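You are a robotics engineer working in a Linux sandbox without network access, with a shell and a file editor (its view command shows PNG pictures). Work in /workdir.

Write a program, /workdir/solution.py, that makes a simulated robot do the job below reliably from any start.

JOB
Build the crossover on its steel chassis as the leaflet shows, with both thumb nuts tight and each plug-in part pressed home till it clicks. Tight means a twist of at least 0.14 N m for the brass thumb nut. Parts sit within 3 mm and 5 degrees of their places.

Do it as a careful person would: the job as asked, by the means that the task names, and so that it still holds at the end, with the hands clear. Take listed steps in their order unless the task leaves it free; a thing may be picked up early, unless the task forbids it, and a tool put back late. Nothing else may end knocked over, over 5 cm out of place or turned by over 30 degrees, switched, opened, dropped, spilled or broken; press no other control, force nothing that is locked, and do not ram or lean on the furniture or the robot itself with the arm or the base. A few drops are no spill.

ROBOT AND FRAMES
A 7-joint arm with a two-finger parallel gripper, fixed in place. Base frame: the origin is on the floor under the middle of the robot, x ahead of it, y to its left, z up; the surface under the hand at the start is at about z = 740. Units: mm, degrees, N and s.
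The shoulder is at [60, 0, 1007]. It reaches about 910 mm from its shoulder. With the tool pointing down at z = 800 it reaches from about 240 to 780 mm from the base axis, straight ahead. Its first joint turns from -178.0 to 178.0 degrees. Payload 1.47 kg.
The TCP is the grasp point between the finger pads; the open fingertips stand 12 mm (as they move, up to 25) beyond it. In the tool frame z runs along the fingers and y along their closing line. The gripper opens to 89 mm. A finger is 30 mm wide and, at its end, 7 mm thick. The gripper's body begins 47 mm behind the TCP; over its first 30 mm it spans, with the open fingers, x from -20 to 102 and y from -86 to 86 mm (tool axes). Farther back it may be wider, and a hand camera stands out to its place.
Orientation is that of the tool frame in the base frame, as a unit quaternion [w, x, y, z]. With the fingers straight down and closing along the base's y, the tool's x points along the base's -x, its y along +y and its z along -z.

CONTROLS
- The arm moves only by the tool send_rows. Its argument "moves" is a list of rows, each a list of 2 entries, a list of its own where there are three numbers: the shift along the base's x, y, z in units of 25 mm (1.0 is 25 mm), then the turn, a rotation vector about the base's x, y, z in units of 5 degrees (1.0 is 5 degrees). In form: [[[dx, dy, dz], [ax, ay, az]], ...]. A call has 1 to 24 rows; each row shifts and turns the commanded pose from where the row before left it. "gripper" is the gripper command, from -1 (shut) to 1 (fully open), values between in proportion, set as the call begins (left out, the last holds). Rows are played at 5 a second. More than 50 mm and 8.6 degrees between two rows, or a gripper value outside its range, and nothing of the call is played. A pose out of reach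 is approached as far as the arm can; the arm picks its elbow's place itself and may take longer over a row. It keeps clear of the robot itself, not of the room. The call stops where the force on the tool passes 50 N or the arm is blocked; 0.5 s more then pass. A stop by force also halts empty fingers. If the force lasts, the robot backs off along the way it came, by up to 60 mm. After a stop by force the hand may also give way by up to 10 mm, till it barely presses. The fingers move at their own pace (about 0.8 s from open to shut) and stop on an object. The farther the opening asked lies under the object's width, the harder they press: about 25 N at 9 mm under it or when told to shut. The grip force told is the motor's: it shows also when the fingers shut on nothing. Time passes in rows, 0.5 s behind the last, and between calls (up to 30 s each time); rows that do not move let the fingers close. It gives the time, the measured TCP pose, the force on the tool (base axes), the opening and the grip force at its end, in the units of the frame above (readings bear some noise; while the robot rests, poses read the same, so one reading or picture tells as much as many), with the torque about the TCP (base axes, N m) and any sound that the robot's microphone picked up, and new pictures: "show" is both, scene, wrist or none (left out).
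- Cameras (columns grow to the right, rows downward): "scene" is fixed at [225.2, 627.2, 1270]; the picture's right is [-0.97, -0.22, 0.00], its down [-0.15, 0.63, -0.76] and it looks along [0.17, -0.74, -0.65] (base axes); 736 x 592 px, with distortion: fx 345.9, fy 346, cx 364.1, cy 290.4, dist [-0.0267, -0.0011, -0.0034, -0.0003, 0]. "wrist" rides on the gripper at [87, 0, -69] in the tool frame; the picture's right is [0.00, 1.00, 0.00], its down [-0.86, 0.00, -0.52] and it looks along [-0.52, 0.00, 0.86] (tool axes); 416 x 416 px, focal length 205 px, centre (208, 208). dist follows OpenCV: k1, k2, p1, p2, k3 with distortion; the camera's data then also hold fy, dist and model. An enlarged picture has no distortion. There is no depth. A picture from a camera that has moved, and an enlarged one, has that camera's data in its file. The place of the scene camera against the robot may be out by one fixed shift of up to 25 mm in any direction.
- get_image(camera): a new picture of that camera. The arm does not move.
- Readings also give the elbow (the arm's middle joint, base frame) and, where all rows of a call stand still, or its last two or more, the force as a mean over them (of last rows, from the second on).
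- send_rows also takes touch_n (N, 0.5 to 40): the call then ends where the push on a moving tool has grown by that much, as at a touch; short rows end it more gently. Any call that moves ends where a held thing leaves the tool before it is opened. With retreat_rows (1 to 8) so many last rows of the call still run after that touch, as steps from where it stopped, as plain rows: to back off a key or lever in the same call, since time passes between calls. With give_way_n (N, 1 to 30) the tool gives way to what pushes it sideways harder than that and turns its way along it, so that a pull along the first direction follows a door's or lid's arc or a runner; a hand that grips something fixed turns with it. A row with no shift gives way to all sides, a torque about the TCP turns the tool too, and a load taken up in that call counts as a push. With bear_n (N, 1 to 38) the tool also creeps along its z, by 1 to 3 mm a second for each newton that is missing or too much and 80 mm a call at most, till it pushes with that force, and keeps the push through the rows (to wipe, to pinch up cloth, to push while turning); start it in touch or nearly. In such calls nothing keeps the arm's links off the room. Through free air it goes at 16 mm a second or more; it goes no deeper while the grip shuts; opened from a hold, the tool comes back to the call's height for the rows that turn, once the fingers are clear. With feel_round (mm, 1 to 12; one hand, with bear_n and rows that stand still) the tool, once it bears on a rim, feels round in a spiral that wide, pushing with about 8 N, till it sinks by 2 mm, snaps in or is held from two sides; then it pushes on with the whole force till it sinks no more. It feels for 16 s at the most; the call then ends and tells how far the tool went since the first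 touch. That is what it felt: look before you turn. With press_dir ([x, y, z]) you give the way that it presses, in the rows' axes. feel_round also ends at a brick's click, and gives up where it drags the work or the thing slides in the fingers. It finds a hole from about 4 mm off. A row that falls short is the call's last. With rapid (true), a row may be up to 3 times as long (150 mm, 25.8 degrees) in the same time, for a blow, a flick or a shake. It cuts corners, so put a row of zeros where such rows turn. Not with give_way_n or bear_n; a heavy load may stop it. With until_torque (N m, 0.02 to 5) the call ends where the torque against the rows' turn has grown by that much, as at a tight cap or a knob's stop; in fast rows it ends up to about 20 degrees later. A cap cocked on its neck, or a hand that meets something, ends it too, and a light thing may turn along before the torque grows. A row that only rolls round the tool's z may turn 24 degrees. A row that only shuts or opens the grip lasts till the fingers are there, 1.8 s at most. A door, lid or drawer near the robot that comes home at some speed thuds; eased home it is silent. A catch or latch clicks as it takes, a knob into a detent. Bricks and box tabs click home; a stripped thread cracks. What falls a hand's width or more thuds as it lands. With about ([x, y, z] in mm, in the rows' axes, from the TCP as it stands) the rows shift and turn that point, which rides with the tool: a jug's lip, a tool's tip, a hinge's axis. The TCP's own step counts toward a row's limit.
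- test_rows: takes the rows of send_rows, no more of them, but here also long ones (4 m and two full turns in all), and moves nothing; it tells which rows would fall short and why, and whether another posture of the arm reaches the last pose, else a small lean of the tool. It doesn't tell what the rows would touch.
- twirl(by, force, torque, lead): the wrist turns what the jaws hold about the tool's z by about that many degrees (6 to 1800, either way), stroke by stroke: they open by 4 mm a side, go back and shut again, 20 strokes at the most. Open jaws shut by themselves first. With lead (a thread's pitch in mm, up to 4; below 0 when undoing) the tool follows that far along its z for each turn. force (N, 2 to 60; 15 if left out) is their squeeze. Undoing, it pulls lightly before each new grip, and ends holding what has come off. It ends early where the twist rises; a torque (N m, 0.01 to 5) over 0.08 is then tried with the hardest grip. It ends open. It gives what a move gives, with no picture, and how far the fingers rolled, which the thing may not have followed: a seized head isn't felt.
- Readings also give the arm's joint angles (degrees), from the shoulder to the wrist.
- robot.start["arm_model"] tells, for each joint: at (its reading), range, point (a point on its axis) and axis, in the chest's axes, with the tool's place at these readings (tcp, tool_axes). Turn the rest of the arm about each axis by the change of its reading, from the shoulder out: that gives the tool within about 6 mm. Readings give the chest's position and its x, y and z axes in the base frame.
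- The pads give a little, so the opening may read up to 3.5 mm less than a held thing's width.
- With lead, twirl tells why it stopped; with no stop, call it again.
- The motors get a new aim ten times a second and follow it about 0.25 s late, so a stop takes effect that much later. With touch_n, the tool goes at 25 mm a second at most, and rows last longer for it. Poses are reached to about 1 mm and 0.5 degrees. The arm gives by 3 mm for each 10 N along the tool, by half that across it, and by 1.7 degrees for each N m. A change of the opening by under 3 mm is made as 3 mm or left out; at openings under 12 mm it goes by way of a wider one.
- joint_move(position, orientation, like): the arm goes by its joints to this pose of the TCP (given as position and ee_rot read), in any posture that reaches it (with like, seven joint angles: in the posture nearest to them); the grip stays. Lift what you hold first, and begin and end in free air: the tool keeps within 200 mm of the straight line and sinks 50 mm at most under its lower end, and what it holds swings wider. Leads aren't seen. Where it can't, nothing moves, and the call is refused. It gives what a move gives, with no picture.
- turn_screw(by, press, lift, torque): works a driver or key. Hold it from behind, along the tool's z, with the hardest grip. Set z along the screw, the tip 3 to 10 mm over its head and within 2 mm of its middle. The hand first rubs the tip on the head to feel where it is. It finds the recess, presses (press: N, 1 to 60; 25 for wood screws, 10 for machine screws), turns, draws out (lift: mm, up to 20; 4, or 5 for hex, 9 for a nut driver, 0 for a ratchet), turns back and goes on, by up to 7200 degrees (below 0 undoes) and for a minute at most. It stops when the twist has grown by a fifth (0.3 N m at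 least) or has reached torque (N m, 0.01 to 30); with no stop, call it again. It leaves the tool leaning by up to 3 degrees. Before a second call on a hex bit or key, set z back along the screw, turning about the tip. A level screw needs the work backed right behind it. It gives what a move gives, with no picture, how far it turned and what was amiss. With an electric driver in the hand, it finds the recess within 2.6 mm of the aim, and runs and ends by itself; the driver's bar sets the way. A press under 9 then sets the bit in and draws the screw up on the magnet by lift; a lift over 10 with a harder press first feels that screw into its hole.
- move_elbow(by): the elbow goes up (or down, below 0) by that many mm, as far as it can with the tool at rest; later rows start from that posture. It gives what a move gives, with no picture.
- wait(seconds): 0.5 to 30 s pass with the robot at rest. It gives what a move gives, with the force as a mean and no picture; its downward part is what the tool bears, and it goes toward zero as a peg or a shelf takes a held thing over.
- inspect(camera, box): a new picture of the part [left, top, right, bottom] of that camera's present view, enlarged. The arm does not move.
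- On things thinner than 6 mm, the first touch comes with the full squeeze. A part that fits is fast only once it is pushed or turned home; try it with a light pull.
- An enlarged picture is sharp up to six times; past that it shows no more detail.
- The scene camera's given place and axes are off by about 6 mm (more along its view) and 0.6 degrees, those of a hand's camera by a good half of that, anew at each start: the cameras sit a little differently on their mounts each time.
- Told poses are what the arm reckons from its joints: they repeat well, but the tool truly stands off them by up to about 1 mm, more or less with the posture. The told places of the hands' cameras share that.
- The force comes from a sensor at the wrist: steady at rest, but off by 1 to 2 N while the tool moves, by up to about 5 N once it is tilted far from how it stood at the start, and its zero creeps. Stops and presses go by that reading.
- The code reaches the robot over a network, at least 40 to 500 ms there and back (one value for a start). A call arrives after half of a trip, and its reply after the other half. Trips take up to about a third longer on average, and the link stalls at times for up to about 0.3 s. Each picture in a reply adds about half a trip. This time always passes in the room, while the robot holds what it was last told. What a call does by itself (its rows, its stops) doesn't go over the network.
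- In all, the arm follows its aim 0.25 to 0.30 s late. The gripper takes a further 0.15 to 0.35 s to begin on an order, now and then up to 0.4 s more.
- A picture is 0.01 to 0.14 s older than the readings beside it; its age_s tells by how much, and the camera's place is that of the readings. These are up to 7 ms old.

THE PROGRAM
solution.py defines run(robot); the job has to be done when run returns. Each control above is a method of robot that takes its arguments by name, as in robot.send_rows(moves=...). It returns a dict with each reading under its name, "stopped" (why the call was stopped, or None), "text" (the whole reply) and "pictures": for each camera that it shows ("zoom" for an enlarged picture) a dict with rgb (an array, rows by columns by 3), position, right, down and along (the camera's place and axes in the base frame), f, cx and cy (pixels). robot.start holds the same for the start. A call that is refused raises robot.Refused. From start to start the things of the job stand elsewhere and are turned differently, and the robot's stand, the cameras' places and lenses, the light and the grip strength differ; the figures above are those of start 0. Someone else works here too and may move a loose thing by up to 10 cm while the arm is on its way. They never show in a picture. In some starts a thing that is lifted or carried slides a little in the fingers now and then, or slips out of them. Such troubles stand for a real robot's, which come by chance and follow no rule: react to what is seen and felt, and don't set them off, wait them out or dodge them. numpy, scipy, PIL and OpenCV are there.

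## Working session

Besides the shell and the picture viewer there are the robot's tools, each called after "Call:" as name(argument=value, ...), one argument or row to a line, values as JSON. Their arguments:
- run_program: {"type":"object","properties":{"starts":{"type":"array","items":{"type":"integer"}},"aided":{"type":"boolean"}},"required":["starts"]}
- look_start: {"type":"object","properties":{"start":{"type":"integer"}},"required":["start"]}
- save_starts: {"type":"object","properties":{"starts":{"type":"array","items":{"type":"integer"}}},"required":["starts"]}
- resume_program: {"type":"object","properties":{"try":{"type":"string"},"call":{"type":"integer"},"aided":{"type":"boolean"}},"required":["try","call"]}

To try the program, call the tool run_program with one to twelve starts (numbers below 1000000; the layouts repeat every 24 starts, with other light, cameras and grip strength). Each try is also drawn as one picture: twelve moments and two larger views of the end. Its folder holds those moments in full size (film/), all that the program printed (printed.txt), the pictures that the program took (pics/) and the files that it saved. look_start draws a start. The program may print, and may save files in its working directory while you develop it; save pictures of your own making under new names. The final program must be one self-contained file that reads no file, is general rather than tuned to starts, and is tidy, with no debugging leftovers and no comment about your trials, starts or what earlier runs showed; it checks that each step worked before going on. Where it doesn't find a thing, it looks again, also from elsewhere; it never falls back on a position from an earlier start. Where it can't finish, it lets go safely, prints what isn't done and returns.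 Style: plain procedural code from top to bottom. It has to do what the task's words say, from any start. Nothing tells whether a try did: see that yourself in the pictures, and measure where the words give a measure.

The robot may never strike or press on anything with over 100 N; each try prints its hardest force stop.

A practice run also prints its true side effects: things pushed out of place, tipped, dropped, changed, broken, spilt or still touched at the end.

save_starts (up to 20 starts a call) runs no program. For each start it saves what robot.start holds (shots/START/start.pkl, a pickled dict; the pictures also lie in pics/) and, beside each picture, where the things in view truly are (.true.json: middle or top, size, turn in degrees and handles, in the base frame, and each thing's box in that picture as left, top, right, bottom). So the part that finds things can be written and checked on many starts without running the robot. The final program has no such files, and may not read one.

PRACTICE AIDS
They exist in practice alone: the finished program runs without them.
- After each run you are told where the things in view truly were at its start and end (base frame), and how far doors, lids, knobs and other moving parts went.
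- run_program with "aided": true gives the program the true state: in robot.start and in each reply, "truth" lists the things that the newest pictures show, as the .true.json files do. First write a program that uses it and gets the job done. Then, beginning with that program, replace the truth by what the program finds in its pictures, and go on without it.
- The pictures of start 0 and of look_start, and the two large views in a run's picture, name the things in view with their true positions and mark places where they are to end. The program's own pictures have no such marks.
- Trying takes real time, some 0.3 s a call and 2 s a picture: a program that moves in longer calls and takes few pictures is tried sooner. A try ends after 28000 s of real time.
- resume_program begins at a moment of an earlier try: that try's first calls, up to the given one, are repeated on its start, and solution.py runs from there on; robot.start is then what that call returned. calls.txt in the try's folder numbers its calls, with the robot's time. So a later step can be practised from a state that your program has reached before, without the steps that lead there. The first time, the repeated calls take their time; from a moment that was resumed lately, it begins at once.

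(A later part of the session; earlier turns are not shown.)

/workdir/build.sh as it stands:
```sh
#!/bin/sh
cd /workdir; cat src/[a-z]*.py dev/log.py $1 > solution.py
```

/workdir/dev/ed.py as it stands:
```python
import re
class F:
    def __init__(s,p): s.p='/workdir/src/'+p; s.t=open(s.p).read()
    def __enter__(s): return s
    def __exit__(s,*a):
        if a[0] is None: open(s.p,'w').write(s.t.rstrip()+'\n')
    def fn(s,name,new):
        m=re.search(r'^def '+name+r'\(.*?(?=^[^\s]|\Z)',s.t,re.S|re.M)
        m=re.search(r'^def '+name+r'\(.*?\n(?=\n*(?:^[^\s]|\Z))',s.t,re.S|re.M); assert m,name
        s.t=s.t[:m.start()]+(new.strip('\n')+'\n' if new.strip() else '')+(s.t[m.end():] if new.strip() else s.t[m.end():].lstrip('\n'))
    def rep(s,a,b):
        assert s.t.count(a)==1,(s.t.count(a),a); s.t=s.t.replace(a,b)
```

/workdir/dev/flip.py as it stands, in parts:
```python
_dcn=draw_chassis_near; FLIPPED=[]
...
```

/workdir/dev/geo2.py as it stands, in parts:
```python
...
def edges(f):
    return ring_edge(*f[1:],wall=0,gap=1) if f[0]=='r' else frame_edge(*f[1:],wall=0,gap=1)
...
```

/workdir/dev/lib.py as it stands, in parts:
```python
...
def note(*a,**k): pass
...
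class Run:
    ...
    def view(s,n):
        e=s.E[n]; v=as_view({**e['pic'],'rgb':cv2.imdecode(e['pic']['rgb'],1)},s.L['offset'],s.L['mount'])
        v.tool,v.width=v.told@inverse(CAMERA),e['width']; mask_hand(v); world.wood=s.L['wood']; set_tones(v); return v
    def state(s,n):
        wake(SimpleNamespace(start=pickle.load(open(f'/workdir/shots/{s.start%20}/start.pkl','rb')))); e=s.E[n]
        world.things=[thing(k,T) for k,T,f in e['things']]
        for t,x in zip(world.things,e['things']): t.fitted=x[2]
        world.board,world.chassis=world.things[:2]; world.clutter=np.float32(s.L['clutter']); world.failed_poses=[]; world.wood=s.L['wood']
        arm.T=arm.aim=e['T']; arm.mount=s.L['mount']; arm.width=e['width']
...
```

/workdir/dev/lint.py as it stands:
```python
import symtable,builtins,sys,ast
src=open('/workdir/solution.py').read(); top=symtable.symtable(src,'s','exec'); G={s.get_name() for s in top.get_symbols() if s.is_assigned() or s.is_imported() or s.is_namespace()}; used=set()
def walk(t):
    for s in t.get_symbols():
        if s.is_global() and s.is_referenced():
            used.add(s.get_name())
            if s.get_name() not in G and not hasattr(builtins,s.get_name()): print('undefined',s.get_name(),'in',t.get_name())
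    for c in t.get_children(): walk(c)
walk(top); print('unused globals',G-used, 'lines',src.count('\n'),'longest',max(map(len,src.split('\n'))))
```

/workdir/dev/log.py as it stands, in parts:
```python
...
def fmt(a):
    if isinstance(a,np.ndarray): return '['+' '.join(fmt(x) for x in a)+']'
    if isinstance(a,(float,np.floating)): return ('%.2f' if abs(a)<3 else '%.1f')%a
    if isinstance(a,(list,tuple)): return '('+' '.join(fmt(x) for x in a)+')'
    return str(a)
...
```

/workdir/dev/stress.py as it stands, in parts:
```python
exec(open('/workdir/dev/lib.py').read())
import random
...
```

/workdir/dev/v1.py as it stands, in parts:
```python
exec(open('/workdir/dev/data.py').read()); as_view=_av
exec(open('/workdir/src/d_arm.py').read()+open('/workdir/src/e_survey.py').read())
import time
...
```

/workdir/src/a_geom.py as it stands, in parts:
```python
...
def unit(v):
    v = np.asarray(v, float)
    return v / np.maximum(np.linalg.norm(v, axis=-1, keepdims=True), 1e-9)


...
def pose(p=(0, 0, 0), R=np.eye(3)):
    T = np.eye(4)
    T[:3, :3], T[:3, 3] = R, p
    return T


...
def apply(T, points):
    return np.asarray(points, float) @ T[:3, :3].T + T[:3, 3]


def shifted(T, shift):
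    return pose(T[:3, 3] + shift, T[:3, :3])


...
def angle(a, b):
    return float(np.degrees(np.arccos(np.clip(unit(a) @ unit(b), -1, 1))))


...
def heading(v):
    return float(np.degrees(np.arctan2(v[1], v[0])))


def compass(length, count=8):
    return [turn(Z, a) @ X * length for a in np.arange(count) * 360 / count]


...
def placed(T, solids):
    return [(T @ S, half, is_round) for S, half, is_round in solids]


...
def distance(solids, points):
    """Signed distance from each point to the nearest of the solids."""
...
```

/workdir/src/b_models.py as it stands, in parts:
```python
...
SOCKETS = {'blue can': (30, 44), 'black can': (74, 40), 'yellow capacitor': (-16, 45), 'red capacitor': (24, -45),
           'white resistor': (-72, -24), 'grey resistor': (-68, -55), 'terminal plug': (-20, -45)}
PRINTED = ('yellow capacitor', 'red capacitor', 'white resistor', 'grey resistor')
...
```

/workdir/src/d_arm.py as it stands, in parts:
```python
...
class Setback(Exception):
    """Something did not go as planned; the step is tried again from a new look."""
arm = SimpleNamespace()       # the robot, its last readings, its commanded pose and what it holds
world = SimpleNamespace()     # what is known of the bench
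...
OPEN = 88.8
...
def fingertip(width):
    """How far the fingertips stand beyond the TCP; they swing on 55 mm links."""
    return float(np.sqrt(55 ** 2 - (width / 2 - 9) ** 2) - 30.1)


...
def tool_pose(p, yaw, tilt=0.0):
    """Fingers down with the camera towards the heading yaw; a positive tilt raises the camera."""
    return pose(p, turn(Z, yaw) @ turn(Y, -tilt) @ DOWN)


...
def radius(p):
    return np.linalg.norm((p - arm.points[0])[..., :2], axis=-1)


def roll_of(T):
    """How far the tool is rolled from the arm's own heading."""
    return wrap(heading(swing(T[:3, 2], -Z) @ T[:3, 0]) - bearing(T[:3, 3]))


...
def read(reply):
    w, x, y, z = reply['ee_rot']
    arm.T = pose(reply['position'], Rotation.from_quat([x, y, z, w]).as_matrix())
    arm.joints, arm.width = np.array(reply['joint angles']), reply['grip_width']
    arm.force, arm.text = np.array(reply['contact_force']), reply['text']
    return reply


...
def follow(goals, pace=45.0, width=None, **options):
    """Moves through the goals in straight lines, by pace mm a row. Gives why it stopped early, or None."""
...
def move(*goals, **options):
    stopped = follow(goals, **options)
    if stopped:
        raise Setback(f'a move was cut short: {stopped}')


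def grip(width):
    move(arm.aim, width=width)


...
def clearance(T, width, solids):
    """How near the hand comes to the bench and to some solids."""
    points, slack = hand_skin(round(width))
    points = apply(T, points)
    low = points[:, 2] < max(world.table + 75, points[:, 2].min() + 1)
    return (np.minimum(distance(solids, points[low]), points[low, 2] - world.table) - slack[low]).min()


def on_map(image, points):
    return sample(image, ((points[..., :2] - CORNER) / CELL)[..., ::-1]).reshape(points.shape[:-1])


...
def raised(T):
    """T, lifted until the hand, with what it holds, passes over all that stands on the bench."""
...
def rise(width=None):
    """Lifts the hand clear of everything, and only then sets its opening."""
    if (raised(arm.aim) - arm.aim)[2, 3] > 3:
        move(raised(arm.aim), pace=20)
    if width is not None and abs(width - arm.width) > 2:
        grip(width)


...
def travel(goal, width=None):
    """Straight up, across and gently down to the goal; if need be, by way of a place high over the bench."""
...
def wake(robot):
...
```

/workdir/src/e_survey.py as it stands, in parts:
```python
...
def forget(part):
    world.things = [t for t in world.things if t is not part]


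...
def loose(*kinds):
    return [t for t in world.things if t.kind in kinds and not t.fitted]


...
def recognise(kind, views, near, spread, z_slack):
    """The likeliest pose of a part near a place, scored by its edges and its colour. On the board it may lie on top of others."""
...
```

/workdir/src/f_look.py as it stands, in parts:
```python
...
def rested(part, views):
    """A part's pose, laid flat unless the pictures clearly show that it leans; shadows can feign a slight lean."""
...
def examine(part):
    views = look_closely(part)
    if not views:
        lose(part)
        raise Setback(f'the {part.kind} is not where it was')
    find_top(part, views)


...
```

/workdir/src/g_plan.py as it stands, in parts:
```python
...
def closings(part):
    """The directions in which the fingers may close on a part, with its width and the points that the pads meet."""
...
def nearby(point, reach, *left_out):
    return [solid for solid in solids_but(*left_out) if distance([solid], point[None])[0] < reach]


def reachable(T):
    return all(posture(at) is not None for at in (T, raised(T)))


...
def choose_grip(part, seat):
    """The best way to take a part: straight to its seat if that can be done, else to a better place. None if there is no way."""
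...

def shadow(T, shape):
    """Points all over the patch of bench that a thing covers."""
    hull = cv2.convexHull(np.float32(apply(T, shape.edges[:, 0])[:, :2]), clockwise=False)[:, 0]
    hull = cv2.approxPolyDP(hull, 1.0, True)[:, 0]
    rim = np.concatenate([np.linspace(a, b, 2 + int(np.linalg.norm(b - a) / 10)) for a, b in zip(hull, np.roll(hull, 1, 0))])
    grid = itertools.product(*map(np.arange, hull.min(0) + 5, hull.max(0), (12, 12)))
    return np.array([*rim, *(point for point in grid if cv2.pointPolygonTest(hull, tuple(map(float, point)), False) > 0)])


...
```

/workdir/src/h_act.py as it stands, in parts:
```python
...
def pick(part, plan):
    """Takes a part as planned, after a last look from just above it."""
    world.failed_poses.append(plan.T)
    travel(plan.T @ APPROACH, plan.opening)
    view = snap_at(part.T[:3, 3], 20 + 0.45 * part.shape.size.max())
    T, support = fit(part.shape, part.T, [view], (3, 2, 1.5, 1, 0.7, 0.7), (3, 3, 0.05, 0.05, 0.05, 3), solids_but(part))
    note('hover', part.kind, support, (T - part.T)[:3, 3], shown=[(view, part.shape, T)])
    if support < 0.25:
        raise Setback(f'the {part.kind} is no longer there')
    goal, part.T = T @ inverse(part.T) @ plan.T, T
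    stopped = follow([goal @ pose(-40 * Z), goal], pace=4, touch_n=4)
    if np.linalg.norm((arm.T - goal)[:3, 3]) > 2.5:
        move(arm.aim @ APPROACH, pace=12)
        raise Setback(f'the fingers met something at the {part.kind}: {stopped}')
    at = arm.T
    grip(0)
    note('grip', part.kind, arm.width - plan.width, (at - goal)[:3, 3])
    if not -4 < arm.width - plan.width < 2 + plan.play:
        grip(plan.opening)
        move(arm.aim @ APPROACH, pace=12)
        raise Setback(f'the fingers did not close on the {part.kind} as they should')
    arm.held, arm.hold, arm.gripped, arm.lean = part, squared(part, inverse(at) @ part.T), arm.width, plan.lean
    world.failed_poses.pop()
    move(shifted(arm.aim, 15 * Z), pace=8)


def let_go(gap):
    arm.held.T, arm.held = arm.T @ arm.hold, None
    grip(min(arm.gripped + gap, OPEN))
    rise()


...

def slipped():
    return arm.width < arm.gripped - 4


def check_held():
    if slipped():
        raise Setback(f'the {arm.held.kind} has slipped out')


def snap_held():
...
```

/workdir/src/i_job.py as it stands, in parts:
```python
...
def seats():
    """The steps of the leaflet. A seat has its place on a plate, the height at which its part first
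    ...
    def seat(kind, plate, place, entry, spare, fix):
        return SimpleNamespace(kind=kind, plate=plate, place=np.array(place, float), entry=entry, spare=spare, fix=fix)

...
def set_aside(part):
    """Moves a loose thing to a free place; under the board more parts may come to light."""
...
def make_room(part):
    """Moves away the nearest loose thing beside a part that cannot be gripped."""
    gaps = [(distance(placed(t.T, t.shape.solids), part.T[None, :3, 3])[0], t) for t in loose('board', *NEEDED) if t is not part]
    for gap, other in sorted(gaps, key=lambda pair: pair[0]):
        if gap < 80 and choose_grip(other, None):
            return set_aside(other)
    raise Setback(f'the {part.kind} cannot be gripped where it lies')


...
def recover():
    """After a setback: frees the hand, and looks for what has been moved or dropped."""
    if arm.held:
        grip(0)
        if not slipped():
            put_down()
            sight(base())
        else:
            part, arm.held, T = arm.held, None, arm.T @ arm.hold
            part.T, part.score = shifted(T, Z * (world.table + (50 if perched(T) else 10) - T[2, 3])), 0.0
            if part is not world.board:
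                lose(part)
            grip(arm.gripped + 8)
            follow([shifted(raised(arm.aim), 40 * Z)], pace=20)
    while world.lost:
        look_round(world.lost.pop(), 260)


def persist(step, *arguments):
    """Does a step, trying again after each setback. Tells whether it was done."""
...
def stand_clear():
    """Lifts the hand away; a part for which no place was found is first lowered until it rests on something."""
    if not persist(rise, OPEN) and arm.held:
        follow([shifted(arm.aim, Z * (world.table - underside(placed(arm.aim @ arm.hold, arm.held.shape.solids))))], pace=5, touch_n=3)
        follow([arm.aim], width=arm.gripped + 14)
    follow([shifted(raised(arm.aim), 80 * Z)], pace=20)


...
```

```bash
cd /workdir; export OMP_NUM_THREADS=1 OPENBLAS_NUM_THREADS=1; python3 - <<'E'
import sys; sys.path.insert(0,'/workdir/dev')
from ed import F
with F('d_arm.py') as f:
    f.rep("    arm.joints, arm.width = np.array(reply['joint angles']), reply['grip_width']\n","    arm.joints, arm.width, arm.squeeze = np.array(reply['joint angles']), reply['grip_width'], reply['grasp_force']\n")
    f.rep('''    """Lifts the hand clear of everything, and only then sets its opening."""
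''','''    """Lifts the hand clear of everything, and only then sets its opening. Fingers that have lost their part
    may have shut on a pin, so they slacken first."""
    if not arm.held and arm.squeeze > 5:
        grip(arm.width + 10)
''')
with F('h_act.py') as f:
    f.rep("        if slipped():\n            grip(arm.gripped + 10)\n            rise(OPEN)\n","        if slipped():\n            rise(OPEN)\n")
    f.rep('''    world.failed_poses.pop()
    move(shifted(arm.aim, 15 * Z), pace=8)
''','''    move(shifted(arm.aim, 15 * Z), pace=8)
    if arm.force[2] < -7:
        follow([at], pace=3, touch_n=25)
        let_go(plan.opening - arm.gripped)
        raise Setback(f'what was taken for the {part.kind} is too heavy')
    world.failed_poses.pop()
''')
    f.rep('''def slipped():''','''def slide(part):
    """Draws a part that is hemmed in towards open space, with the shut fingers pressing on its top."""
    at, shift = plan_slide(part)
    travel(shifted(at, 8 * Z), 0)
    follow([shifted(at, -2 * Z)], pace=2, touch_n=2)
    follow([shifted(arm.aim, shift)], pace=3, bear_n=5)
    move(shifted(arm.aim, 8 * Z), pace=8)
    part.T = shifted(part.T, shift * 0.7)


def slipped():''')
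with F('g_plan.py') as f:
    f.rep('''def shadow(T, shape):''','''def plan_slide(part):
    """Where to set the shut fingers on a part, and the shift that leaves it the most room."""
    points, solids = apply(part.T, part.shape.edges[:, 0]), nearby(part.T[:3, 3], 170, part)
    walls = [(S, half, is_round) for S, half, is_round in solids if S[2, 3] + half[2] > points[:, 2].min() + 2]

    def room(shift):
        return min(distance(walls, points + shift).min(), -on_map(world.clutter, points + shift).max())

    shifts = [shift for length in (10, 20, 30) for shift in compass(length, 16)
              if min(room(shift * share) for share in (0.25, 0.5, 0.75, 1)) > min(room(0), 0) - 0.5]
    for shift, yaw in itertools.product(sorted(shifts, key=room, reverse=True), range(0, 360, 15)):
        T = tool_pose((*part.T[:2, 3], points[:, 2].max() + fingertip(0)), yaw)
        if all(clearance(shifted(T, shift * share), 0, solids) > 0.5 for share in (0, 0.5, 1)) and reachable(T):
            return T, shift
    raise Setback(f'the {part.kind} cannot be gripped where it lies')


def shadow(T, shape):''')
with F('i_job.py') as f:
    f.rep("            grip(arm.gripped + 8)\n            follow([shifted(raised(arm.aim), 40 * Z)], pace=20)\n","            rise()\n            follow([shifted(arm.aim, 40 * Z)], pace=20)\n")
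    f.rep('''    """Moves away the nearest loose thing beside a part that cannot be gripped."""''','''    """Moves away the nearest loose thing beside a part that cannot be gripped, or else slides the part itself."""''')
    f.rep('''            return set_aside(other)
    raise Setback(f'the {part.kind} cannot be gripped where it lies')
''','''            return set_aside(other)
    slide(part)
''')
E
cat > /tmp/b3.py <<'E'
exec(open('/workdir/dev/lib.py').read())
def show(p): return None if not p else ('%.1f'%p.cost,p.direct,round(p.lean),round(p.width),round(p.opening))
for name,n,kind,near in (('019_start101',927,'red capacitor',(535,93,775)),('018_start65',922,'red capacitor',(630,173,774))):
    R=Run(name); ks=sorted(k for k in R.E if k<=n)[-2:]; R.state(ks[-1]); views=[R.view(k) for k in ks]
    for t in loose(kind): forget(t)
    p=recognise(kind,views,np.array(near,float),13.5,1.0); p.T=rested(p,views); world.things.append(p); seat=next(s for s in seats() if s.kind==kind)
    for i in range(2):
        t=time.time(); T,s=plan_slide(p); p.T=shifted(p.T,s); print(name,s,roll_of(T),'%.0fs'%(time.time()-t),show(choose_grip(p,seat)),'%.0fs'%(time.time()-t))
E
python3 /tmp/b3.py; python3 dev/lint.py
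cat > dev/slidetest.py <<'E'

def _run(robot):
    wake(robot); persist(get_ready)
    for part in [t for t in loose(*SOCKETS,'nut','spacer') if radius(t.T[:3,3])<660][:5]:
        try:
            examine(part); was=part.T; at,s=plan_slide(part); slide(part); examine(part)
            print(part.kind,fmt(was[:3,2]),'asked',fmt(s),'went',fmt((part.T-was)[:3,3]),'%.0f deg'%angle(was[:3,2],part.T[:3,2]))
        except Setback as e: print(part.kind,e)
    stand_clear()
E
./build.sh dev/slidetest.py
```

```text
019_start101 [ 0. 10.  0.] 33.88245872350885 0s None 74s
019_start101 [-7.07 -7.07  0.  ] -12.272833335111159 0s ('40.6', False, 0, 28, 46) 29s
018_start65 [ 3.83 -9.24  0.  ] 13.19888381697541 0s ('35.4', False, 30, 24, 30) 16s
018_start65 [-3.83  9.24  0.  ] 14.152432993040946 0s ('39.8', False, 10, 28, 46) 23s
unused globals set() lines 1937 longest 284
```

```bash
cd /workdir; export OMP_NUM_THREADS=1 OPENBLAS_NUM_THREADS=1; python3 - <<'E'
import sys; sys.path.insert(0,'/workdir/dev')
from ed import F
with F('g_plan.py') as f:
    f.fn('plan_slide','''def plan_slide(part):
    """Where to set the shut fingers on a part, and the shift that best lets them come down round it afterwards."""
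    points, solids = apply(part.T, part.shape.edges[:, 0]), nearby(part.T[:3, 3], 170, part)
    walls = [(S, half, is_round) for S, half, is_round in solids if S[2, 3] + half[2] > points[:, 2].min() + 2]
    crown = np.r_[part.T[:2, 3], points[:, 2].max()]

    def gap(shift):
        return min(distance(walls, points + shift).min(), -on_map(world.clutter, points + shift).max())

    def room(shift):
        grips = [(heading(part.T[:3, :3] @ way) + 90, width + 10) for way, width, _ in closings(part)]
        return max((clearance(tool_pose(crown + shift + Z * (fingertip(w) - 6), yaw), w, solids) for yaw, w in grips), default=0)

    shifts = [shift for length in (7, 14, 21, 30) for shift in compass(length, 16)
              if min(gap(shift * share) for share in (0.25, 0.5, 0.75, 1)) > min(gap(0), 0) - 1]
    for shift, yaw in itertools.product(sorted(shifts, key=room, reverse=True), range(0, 360, 15)):
        T = tool_pose(crown + Z * fingertip(0), yaw)
        if all(clearance(shifted(T, shift * share), 0, solids) > 0.5 for share in (0, 0.5, 1)) and reachable(T):
            return T, shift
    raise Setback(f'the {part.kind} cannot be gripped where it lies')
''')
E
sed -i 's/for i in range(2):/for i in range(1):/' /tmp/b3.py; python3 /tmp/b3.py; python3 dev/lint.py; ./build.sh dev/slidetest.py
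```

```text
019_start101 [-21.   0.   0.] 33.88245872350885 0s ('23.2', False, 62, 28, 38) 2s
018_start65 [ -0. -30.   0.] 13.19888381697541 0s ('17.0', False, 62, 28, 38) 1s
unused globals set() lines 1953 longest 284
```

Call:
run_program(
  starts=[101,103],
)

```text
start 101: the program ran to its end; ended at 220 s after 164 calls; force stops 0; side effects: none; picture: runs/020_start101/film.png
truly, at the start (base frame, mm): crossover chassis middle [572.0, 132.0, 770.0], turned -154.0 degrees; nylon spacer middle [547.0, 454.0, 754.0], turned 26.0 degrees; nylon spacer middle [580.0, 529.0, 754.0], turned 121.0 degrees; nylon spacer middle [596.0, 298.0, 754.0], turned 53.0 degrees; nylon spacer middle [561.0, 366.0, 754.0], turned -105.0 degrees; circuit board middle [735.0, 418.0, 772.0], turned 1.0 degrees; large copper coil middle [761.0, -50.0, 760.0], turned 27.0 degrees; small copper coil middle [796.0, -169.0, 755.0], turned 30.0 degrees; brass thumb nut middle [724.0, -276.0, 754.0], turned 57.0 degrees; brass thumb nut middle [628.0, -288.0, 750.0], turned 173.0 degrees; can capacitor middle [677.0, -57.0, 761.0], turned -75.0 degrees; can capacitor middle [669.0, -217.0, 758.0], turned 45.0 degrees; film capacitor middle [527.0, -162.0, 753.0], turned 40.0 degrees; film capacitor middle [623.0, -221.0, 755.0], turned 1.0 degrees; ceramic resistor middle [529.0, -109.0, 751.0], turned -43.0 degrees; ceramic resistor middle [564.0, -213.0, 754.0], turned -144.0 degrees
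truly, at the end (base frame, mm): crossover chassis middle [572.0, 132.0, 770.0], turned -154.0 degrees; nylon spacer middle [547.0, 454.0, 754.0], turned 26.0 degrees; nylon spacer middle [580.0, 529.0, 754.0], turned 121.0 degrees; nylon spacer middle [591.0, 304.0, 755.0], turned 33.0 degrees; nylon spacer middle [561.0, 366.0, 754.0], turned -105.0 degrees; circuit board middle [735.0, 418.0, 772.0], turned 1.0 degrees; large copper coil middle [761.0, -50.0, 760.0], turned 27.0 degrees; small copper coil middle [796.0, -169.0, 755.0], turned 30.0 degrees; brass thumb nut middle [724.0, -276.0, 754.0], turned 57.0 degrees; brass thumb nut middle [629.0, -288.0, 750.0], turned 173.0 degrees; can capacitor middle [677.0, -57.0, 761.0], turned -75.0 degrees; can capacitor middle [669.0, -217.0, 758.0], turned 45.0 degrees; film capacitor middle [527.0, -162.0, 753.0], turned 40.0 degrees; film capacitor middle [623.0, -221.0, 755.0], turned 1.0 degrees; ceramic resistor middle [512.0, -29.0, 746.0], turned -56.0 degrees; ceramic resistor middle [563.0, -212.0, 754.0], turned -144.0 degrees
terminal plug [0.93 -0.38 0.00] asked [-21.2 21.2 0.00] went [-3.6 0.31 0.00] 4 deg
grey resistor [-0.59 0.81 -0.00] asked [-27.7 11.5 0.00] went [-1.12 0.60 0.00] 0 deg
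red capacitor [0.02 -1.00 -0.00] asked [-9.9 -9.9 0.00] went [-0.48 -0.27 0.00] 0 deg
spacer [0.00 -0.00 1.00] asked [-21.2 21.2 0.00] went [-5.2 5.0 2.00] 90 deg
white resistor the white resistor is not where it was

start 103: the program ran to its end; ended at 199 s after 126 calls; force stops 0; side effects: none; picture: runs/020_start103/film.png
truly, at the start (base frame, mm): crossover chassis middle [719.0, 186.0, 770.0], turned -89.0 degrees; nylon spacer middle [569.0, 602.0, 746.0], turned -103.0 degrees; nylon spacer middle [523.0, 467.0, 746.0], turned -70.0 degrees; nylon spacer middle [578.0, 283.0, 746.0], turned 118.0 degrees; nylon spacer middle [598.0, 364.0, 754.0], turned -91.0 degrees; circuit board middle [630.0, 501.0, 772.0], turned 20.0 degrees; large copper coil middle [745.0, -186.0, 760.0], turned -11.0 degrees; small copper coil middle [679.0, 20.0, 755.0], turned -1.0 degrees; brass thumb nut middle [793.0, -2.0, 750.0], turned 93.0 degrees; brass thumb nut middle [663.0, -229.0, 754.0], turned -10.0 degrees; can capacitor middle [741.0, -8.0, 761.0], turned -60.0 degrees; can capacitor middle [625.0, -137.0, 758.0], turned 13.0 degrees; film capacitor middle [669.0, -115.0, 757.0], turned 26.0 degrees; film capacitor middle [585.0, -38.0, 755.0], turned -33.0 degrees; ceramic resistor middle [546.0, -146.0, 754.0], turned 71.0 degrees; ceramic resistor middle [681.0, -50.0, 754.0], turned 123.0 degrees
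truly, at the end (base frame, mm): crossover chassis middle [719.0, 186.0, 770.0], turned -89.0 degrees; nylon spacer middle [569.0, 602.0, 746.0], turned -103.0 degrees; nylon spacer middle [523.0, 467.0, 746.0], turned -70.0 degrees; nylon spacer middle [584.0, 283.0, 746.0], turned 118.0 degrees; nylon spacer middle [598.0, 365.0, 754.0], turned -101.0 degrees; circuit board middle [630.0, 501.0, 772.0], turned 20.0 degrees; large copper coil middle [745.0, -186.0, 760.0], turned -11.0 degrees; small copper coil middle [679.0, 20.0, 755.0], turned -1.0 degrees; brass thumb nut middle [794.0, -2.0, 750.0], turned 93.0 degrees; brass thumb nut middle [664.0, -240.0, 751.0], turned 1.0 degrees; can capacitor middle [741.0, -9.0, 761.0], turned -60.0 degrees; can capacitor middle [625.0, -137.0, 758.0], turned 13.0 degrees; film capacitor middle [669.0, -115.0, 757.0], turned 26.0 degrees; film capacitor middle [585.0, -38.0, 755.0], turned -33.0 degrees; ceramic resistor middle [546.0, -146.0, 754.0], turned 71.0 degrees; ceramic resistor middle [680.0, -51.0, 754.0], turned 123.0 degrees
spacer [0.00 0.00 1.00] asked [7.0 0.00 0.00] went [6.4 0.74 -0.00] 0 deg
yellow capacitor [0.44 -0.90 -0.00] asked [11.5 -27.7 0.00] went [0.21 -0.81 0.00] 0 deg
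grey resistor [0.84 0.55 -0.00] asked [-21.2 -21.2 0.00] went [-1.14 -0.37 0.00] 0 deg
spacer [0.00 0.00 1.00] asked [-11.5 -27.7 0.00] went [0.40 0.54 -0.00] 0 deg
nut [0.00 0.00 1.00] asked [-0.00 -30.0 0.00] went [1.99 -11.3 -3.7] 90 deg
```

```bash
cd /workdir; export OMP_NUM_THREADS=1 OPENBLAS_NUM_THREADS=1; python3 - <<'E'
import sys; sys.path.insert(0,'/workdir/dev')
from ed import F
with F('g_plan.py') as f:
    f.rep('''def plan_slide(part):
    """Where to set the shut fingers on a part, and the shift that best lets them come down round it afterwards."""''','''def plan_push(part):
    """How to push a part with one fingertip to where the fingers can best come down round it: the hand's pose, opening and shift."""''')
    f.rep('''    for shift, yaw in itertools.product(sorted(shifts, key=room, reverse=True), range(0, 360, 15)):
        T = tool_pose(crown + Z * fingertip(0), yaw)
        if all(clearance(shifted(T, shift * share), 0, solids) > 0.5 for share in (0, 0.5, 1)) and reachable(T):
            return T, shift
''','''    for shift, width, yaw in itertools.product(sorted(shifts, key=room, reverse=True), (20, 55, OPEN), range(0, 360, 15)):
        R, way = tool_pose(crown, yaw)[:3, :3], unit(shift)
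        behind = ((crown - points) @ way).max() + np.abs(way @ R) @ (15, 3.5, 0) + 2
        T = pose(crown - way * behind + R @ (0, width / 2 + 3.5, 6 - fingertip(width)), R)
        path = [shifted(T, (shift + 2 * way) * share) for share in (0, 0.5, 1)]
        if clearance(T, width, placed(part.T, part.shape.solids)) > 1 and all(clearance(at, width, solids) > 0.8 for at in path):
            if reachable(T):
                return T, width, shift + 2 * way
''')
with F('h_act.py') as f:
    f.fn('slide','''def push_free(part):
    """Pushes a part that is hemmed in towards open space."""
    at, width, shift = plan_push(part)
    travel(at, width)
    follow([shifted(at, shift)], pace=3, touch_n=6)
    part.T = shifted(part.T, (arm.T - at)[:3, 3] * 0.8)
    move(shifted(arm.aim, -2 * unit(shift)))
''')
with F('i_job.py') as f:
    f.rep("or else slides the part itself","or else pushes the part itself")
    f.rep("    slide(part)\n","    push_free(part)\n")
E
sed -i 's/T,s=plan_slide(p)/T,w,s=plan_push(p)/; s/print(name,s,/print(name,s,w,/' /tmp/b3.py; python3 /tmp/b3.py; python3 dev/lint.py
```

```text
019_start101 [-3.44  8.31  0.  ] 88.8 96.82877811731208 1s ('36.0', False, 20, 28, 34) 18s
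018_start65 [ -0. -32.   0.] 55 -1.3124666527132547 0s ('17.0', False, 62, 28, 38) 1s
unused globals set() lines 1958 longest 284
```

```bash
cd /workdir; cat > dev/inject2.py <<'E'

import random
rnd=random.SystemRandom(); DONE={}; SEAT=[None]
_lu=line_up; _mh=measure_hold; _dcn=draw_chassis_near
def fake_slip(where):
    note('INJECT',where,arm.held.kind,(arm.T@arm.hold)[:3,3]); print('practice slip',where,arm.held.kind)
    follow([arm.aim],width=arm.gripped+6); follow([arm.aim],width=0)
def line_up(seat):
    key=(seat.kind,tuple(seat.place)); SEAT[0]=None
    if key not in DONE:
        DONE[key]=1; SEAT[0]=rnd.choice(['high','high','low',None,None,None])
    goal=_lu(seat)
    if SEAT[0]=='low': fake_slip('low')
    return goal
def measure_hold(views):
    _mh(views)
    if SEAT[0]=='high':
        fake_slip('high'); check_held()
def draw_chassis_near():
    _dcn()
    if 'push' not in DONE:
        DONE['push']=1
        for part in [t for t in loose(*PRINTED) if radius(t.T[:3,3])<660][:2]:
            try:
                examine(part); was=part.T; at,w,s=plan_push(part); push_free(part); examine(part)
                print(part.kind,'asked',fmt(s),'went',fmt((part.T-was)[:3,3]))
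            except Setback as e: print(part.kind,e); recover()
E
./build.sh dev/inject2.py
```

```text
(no output)
```

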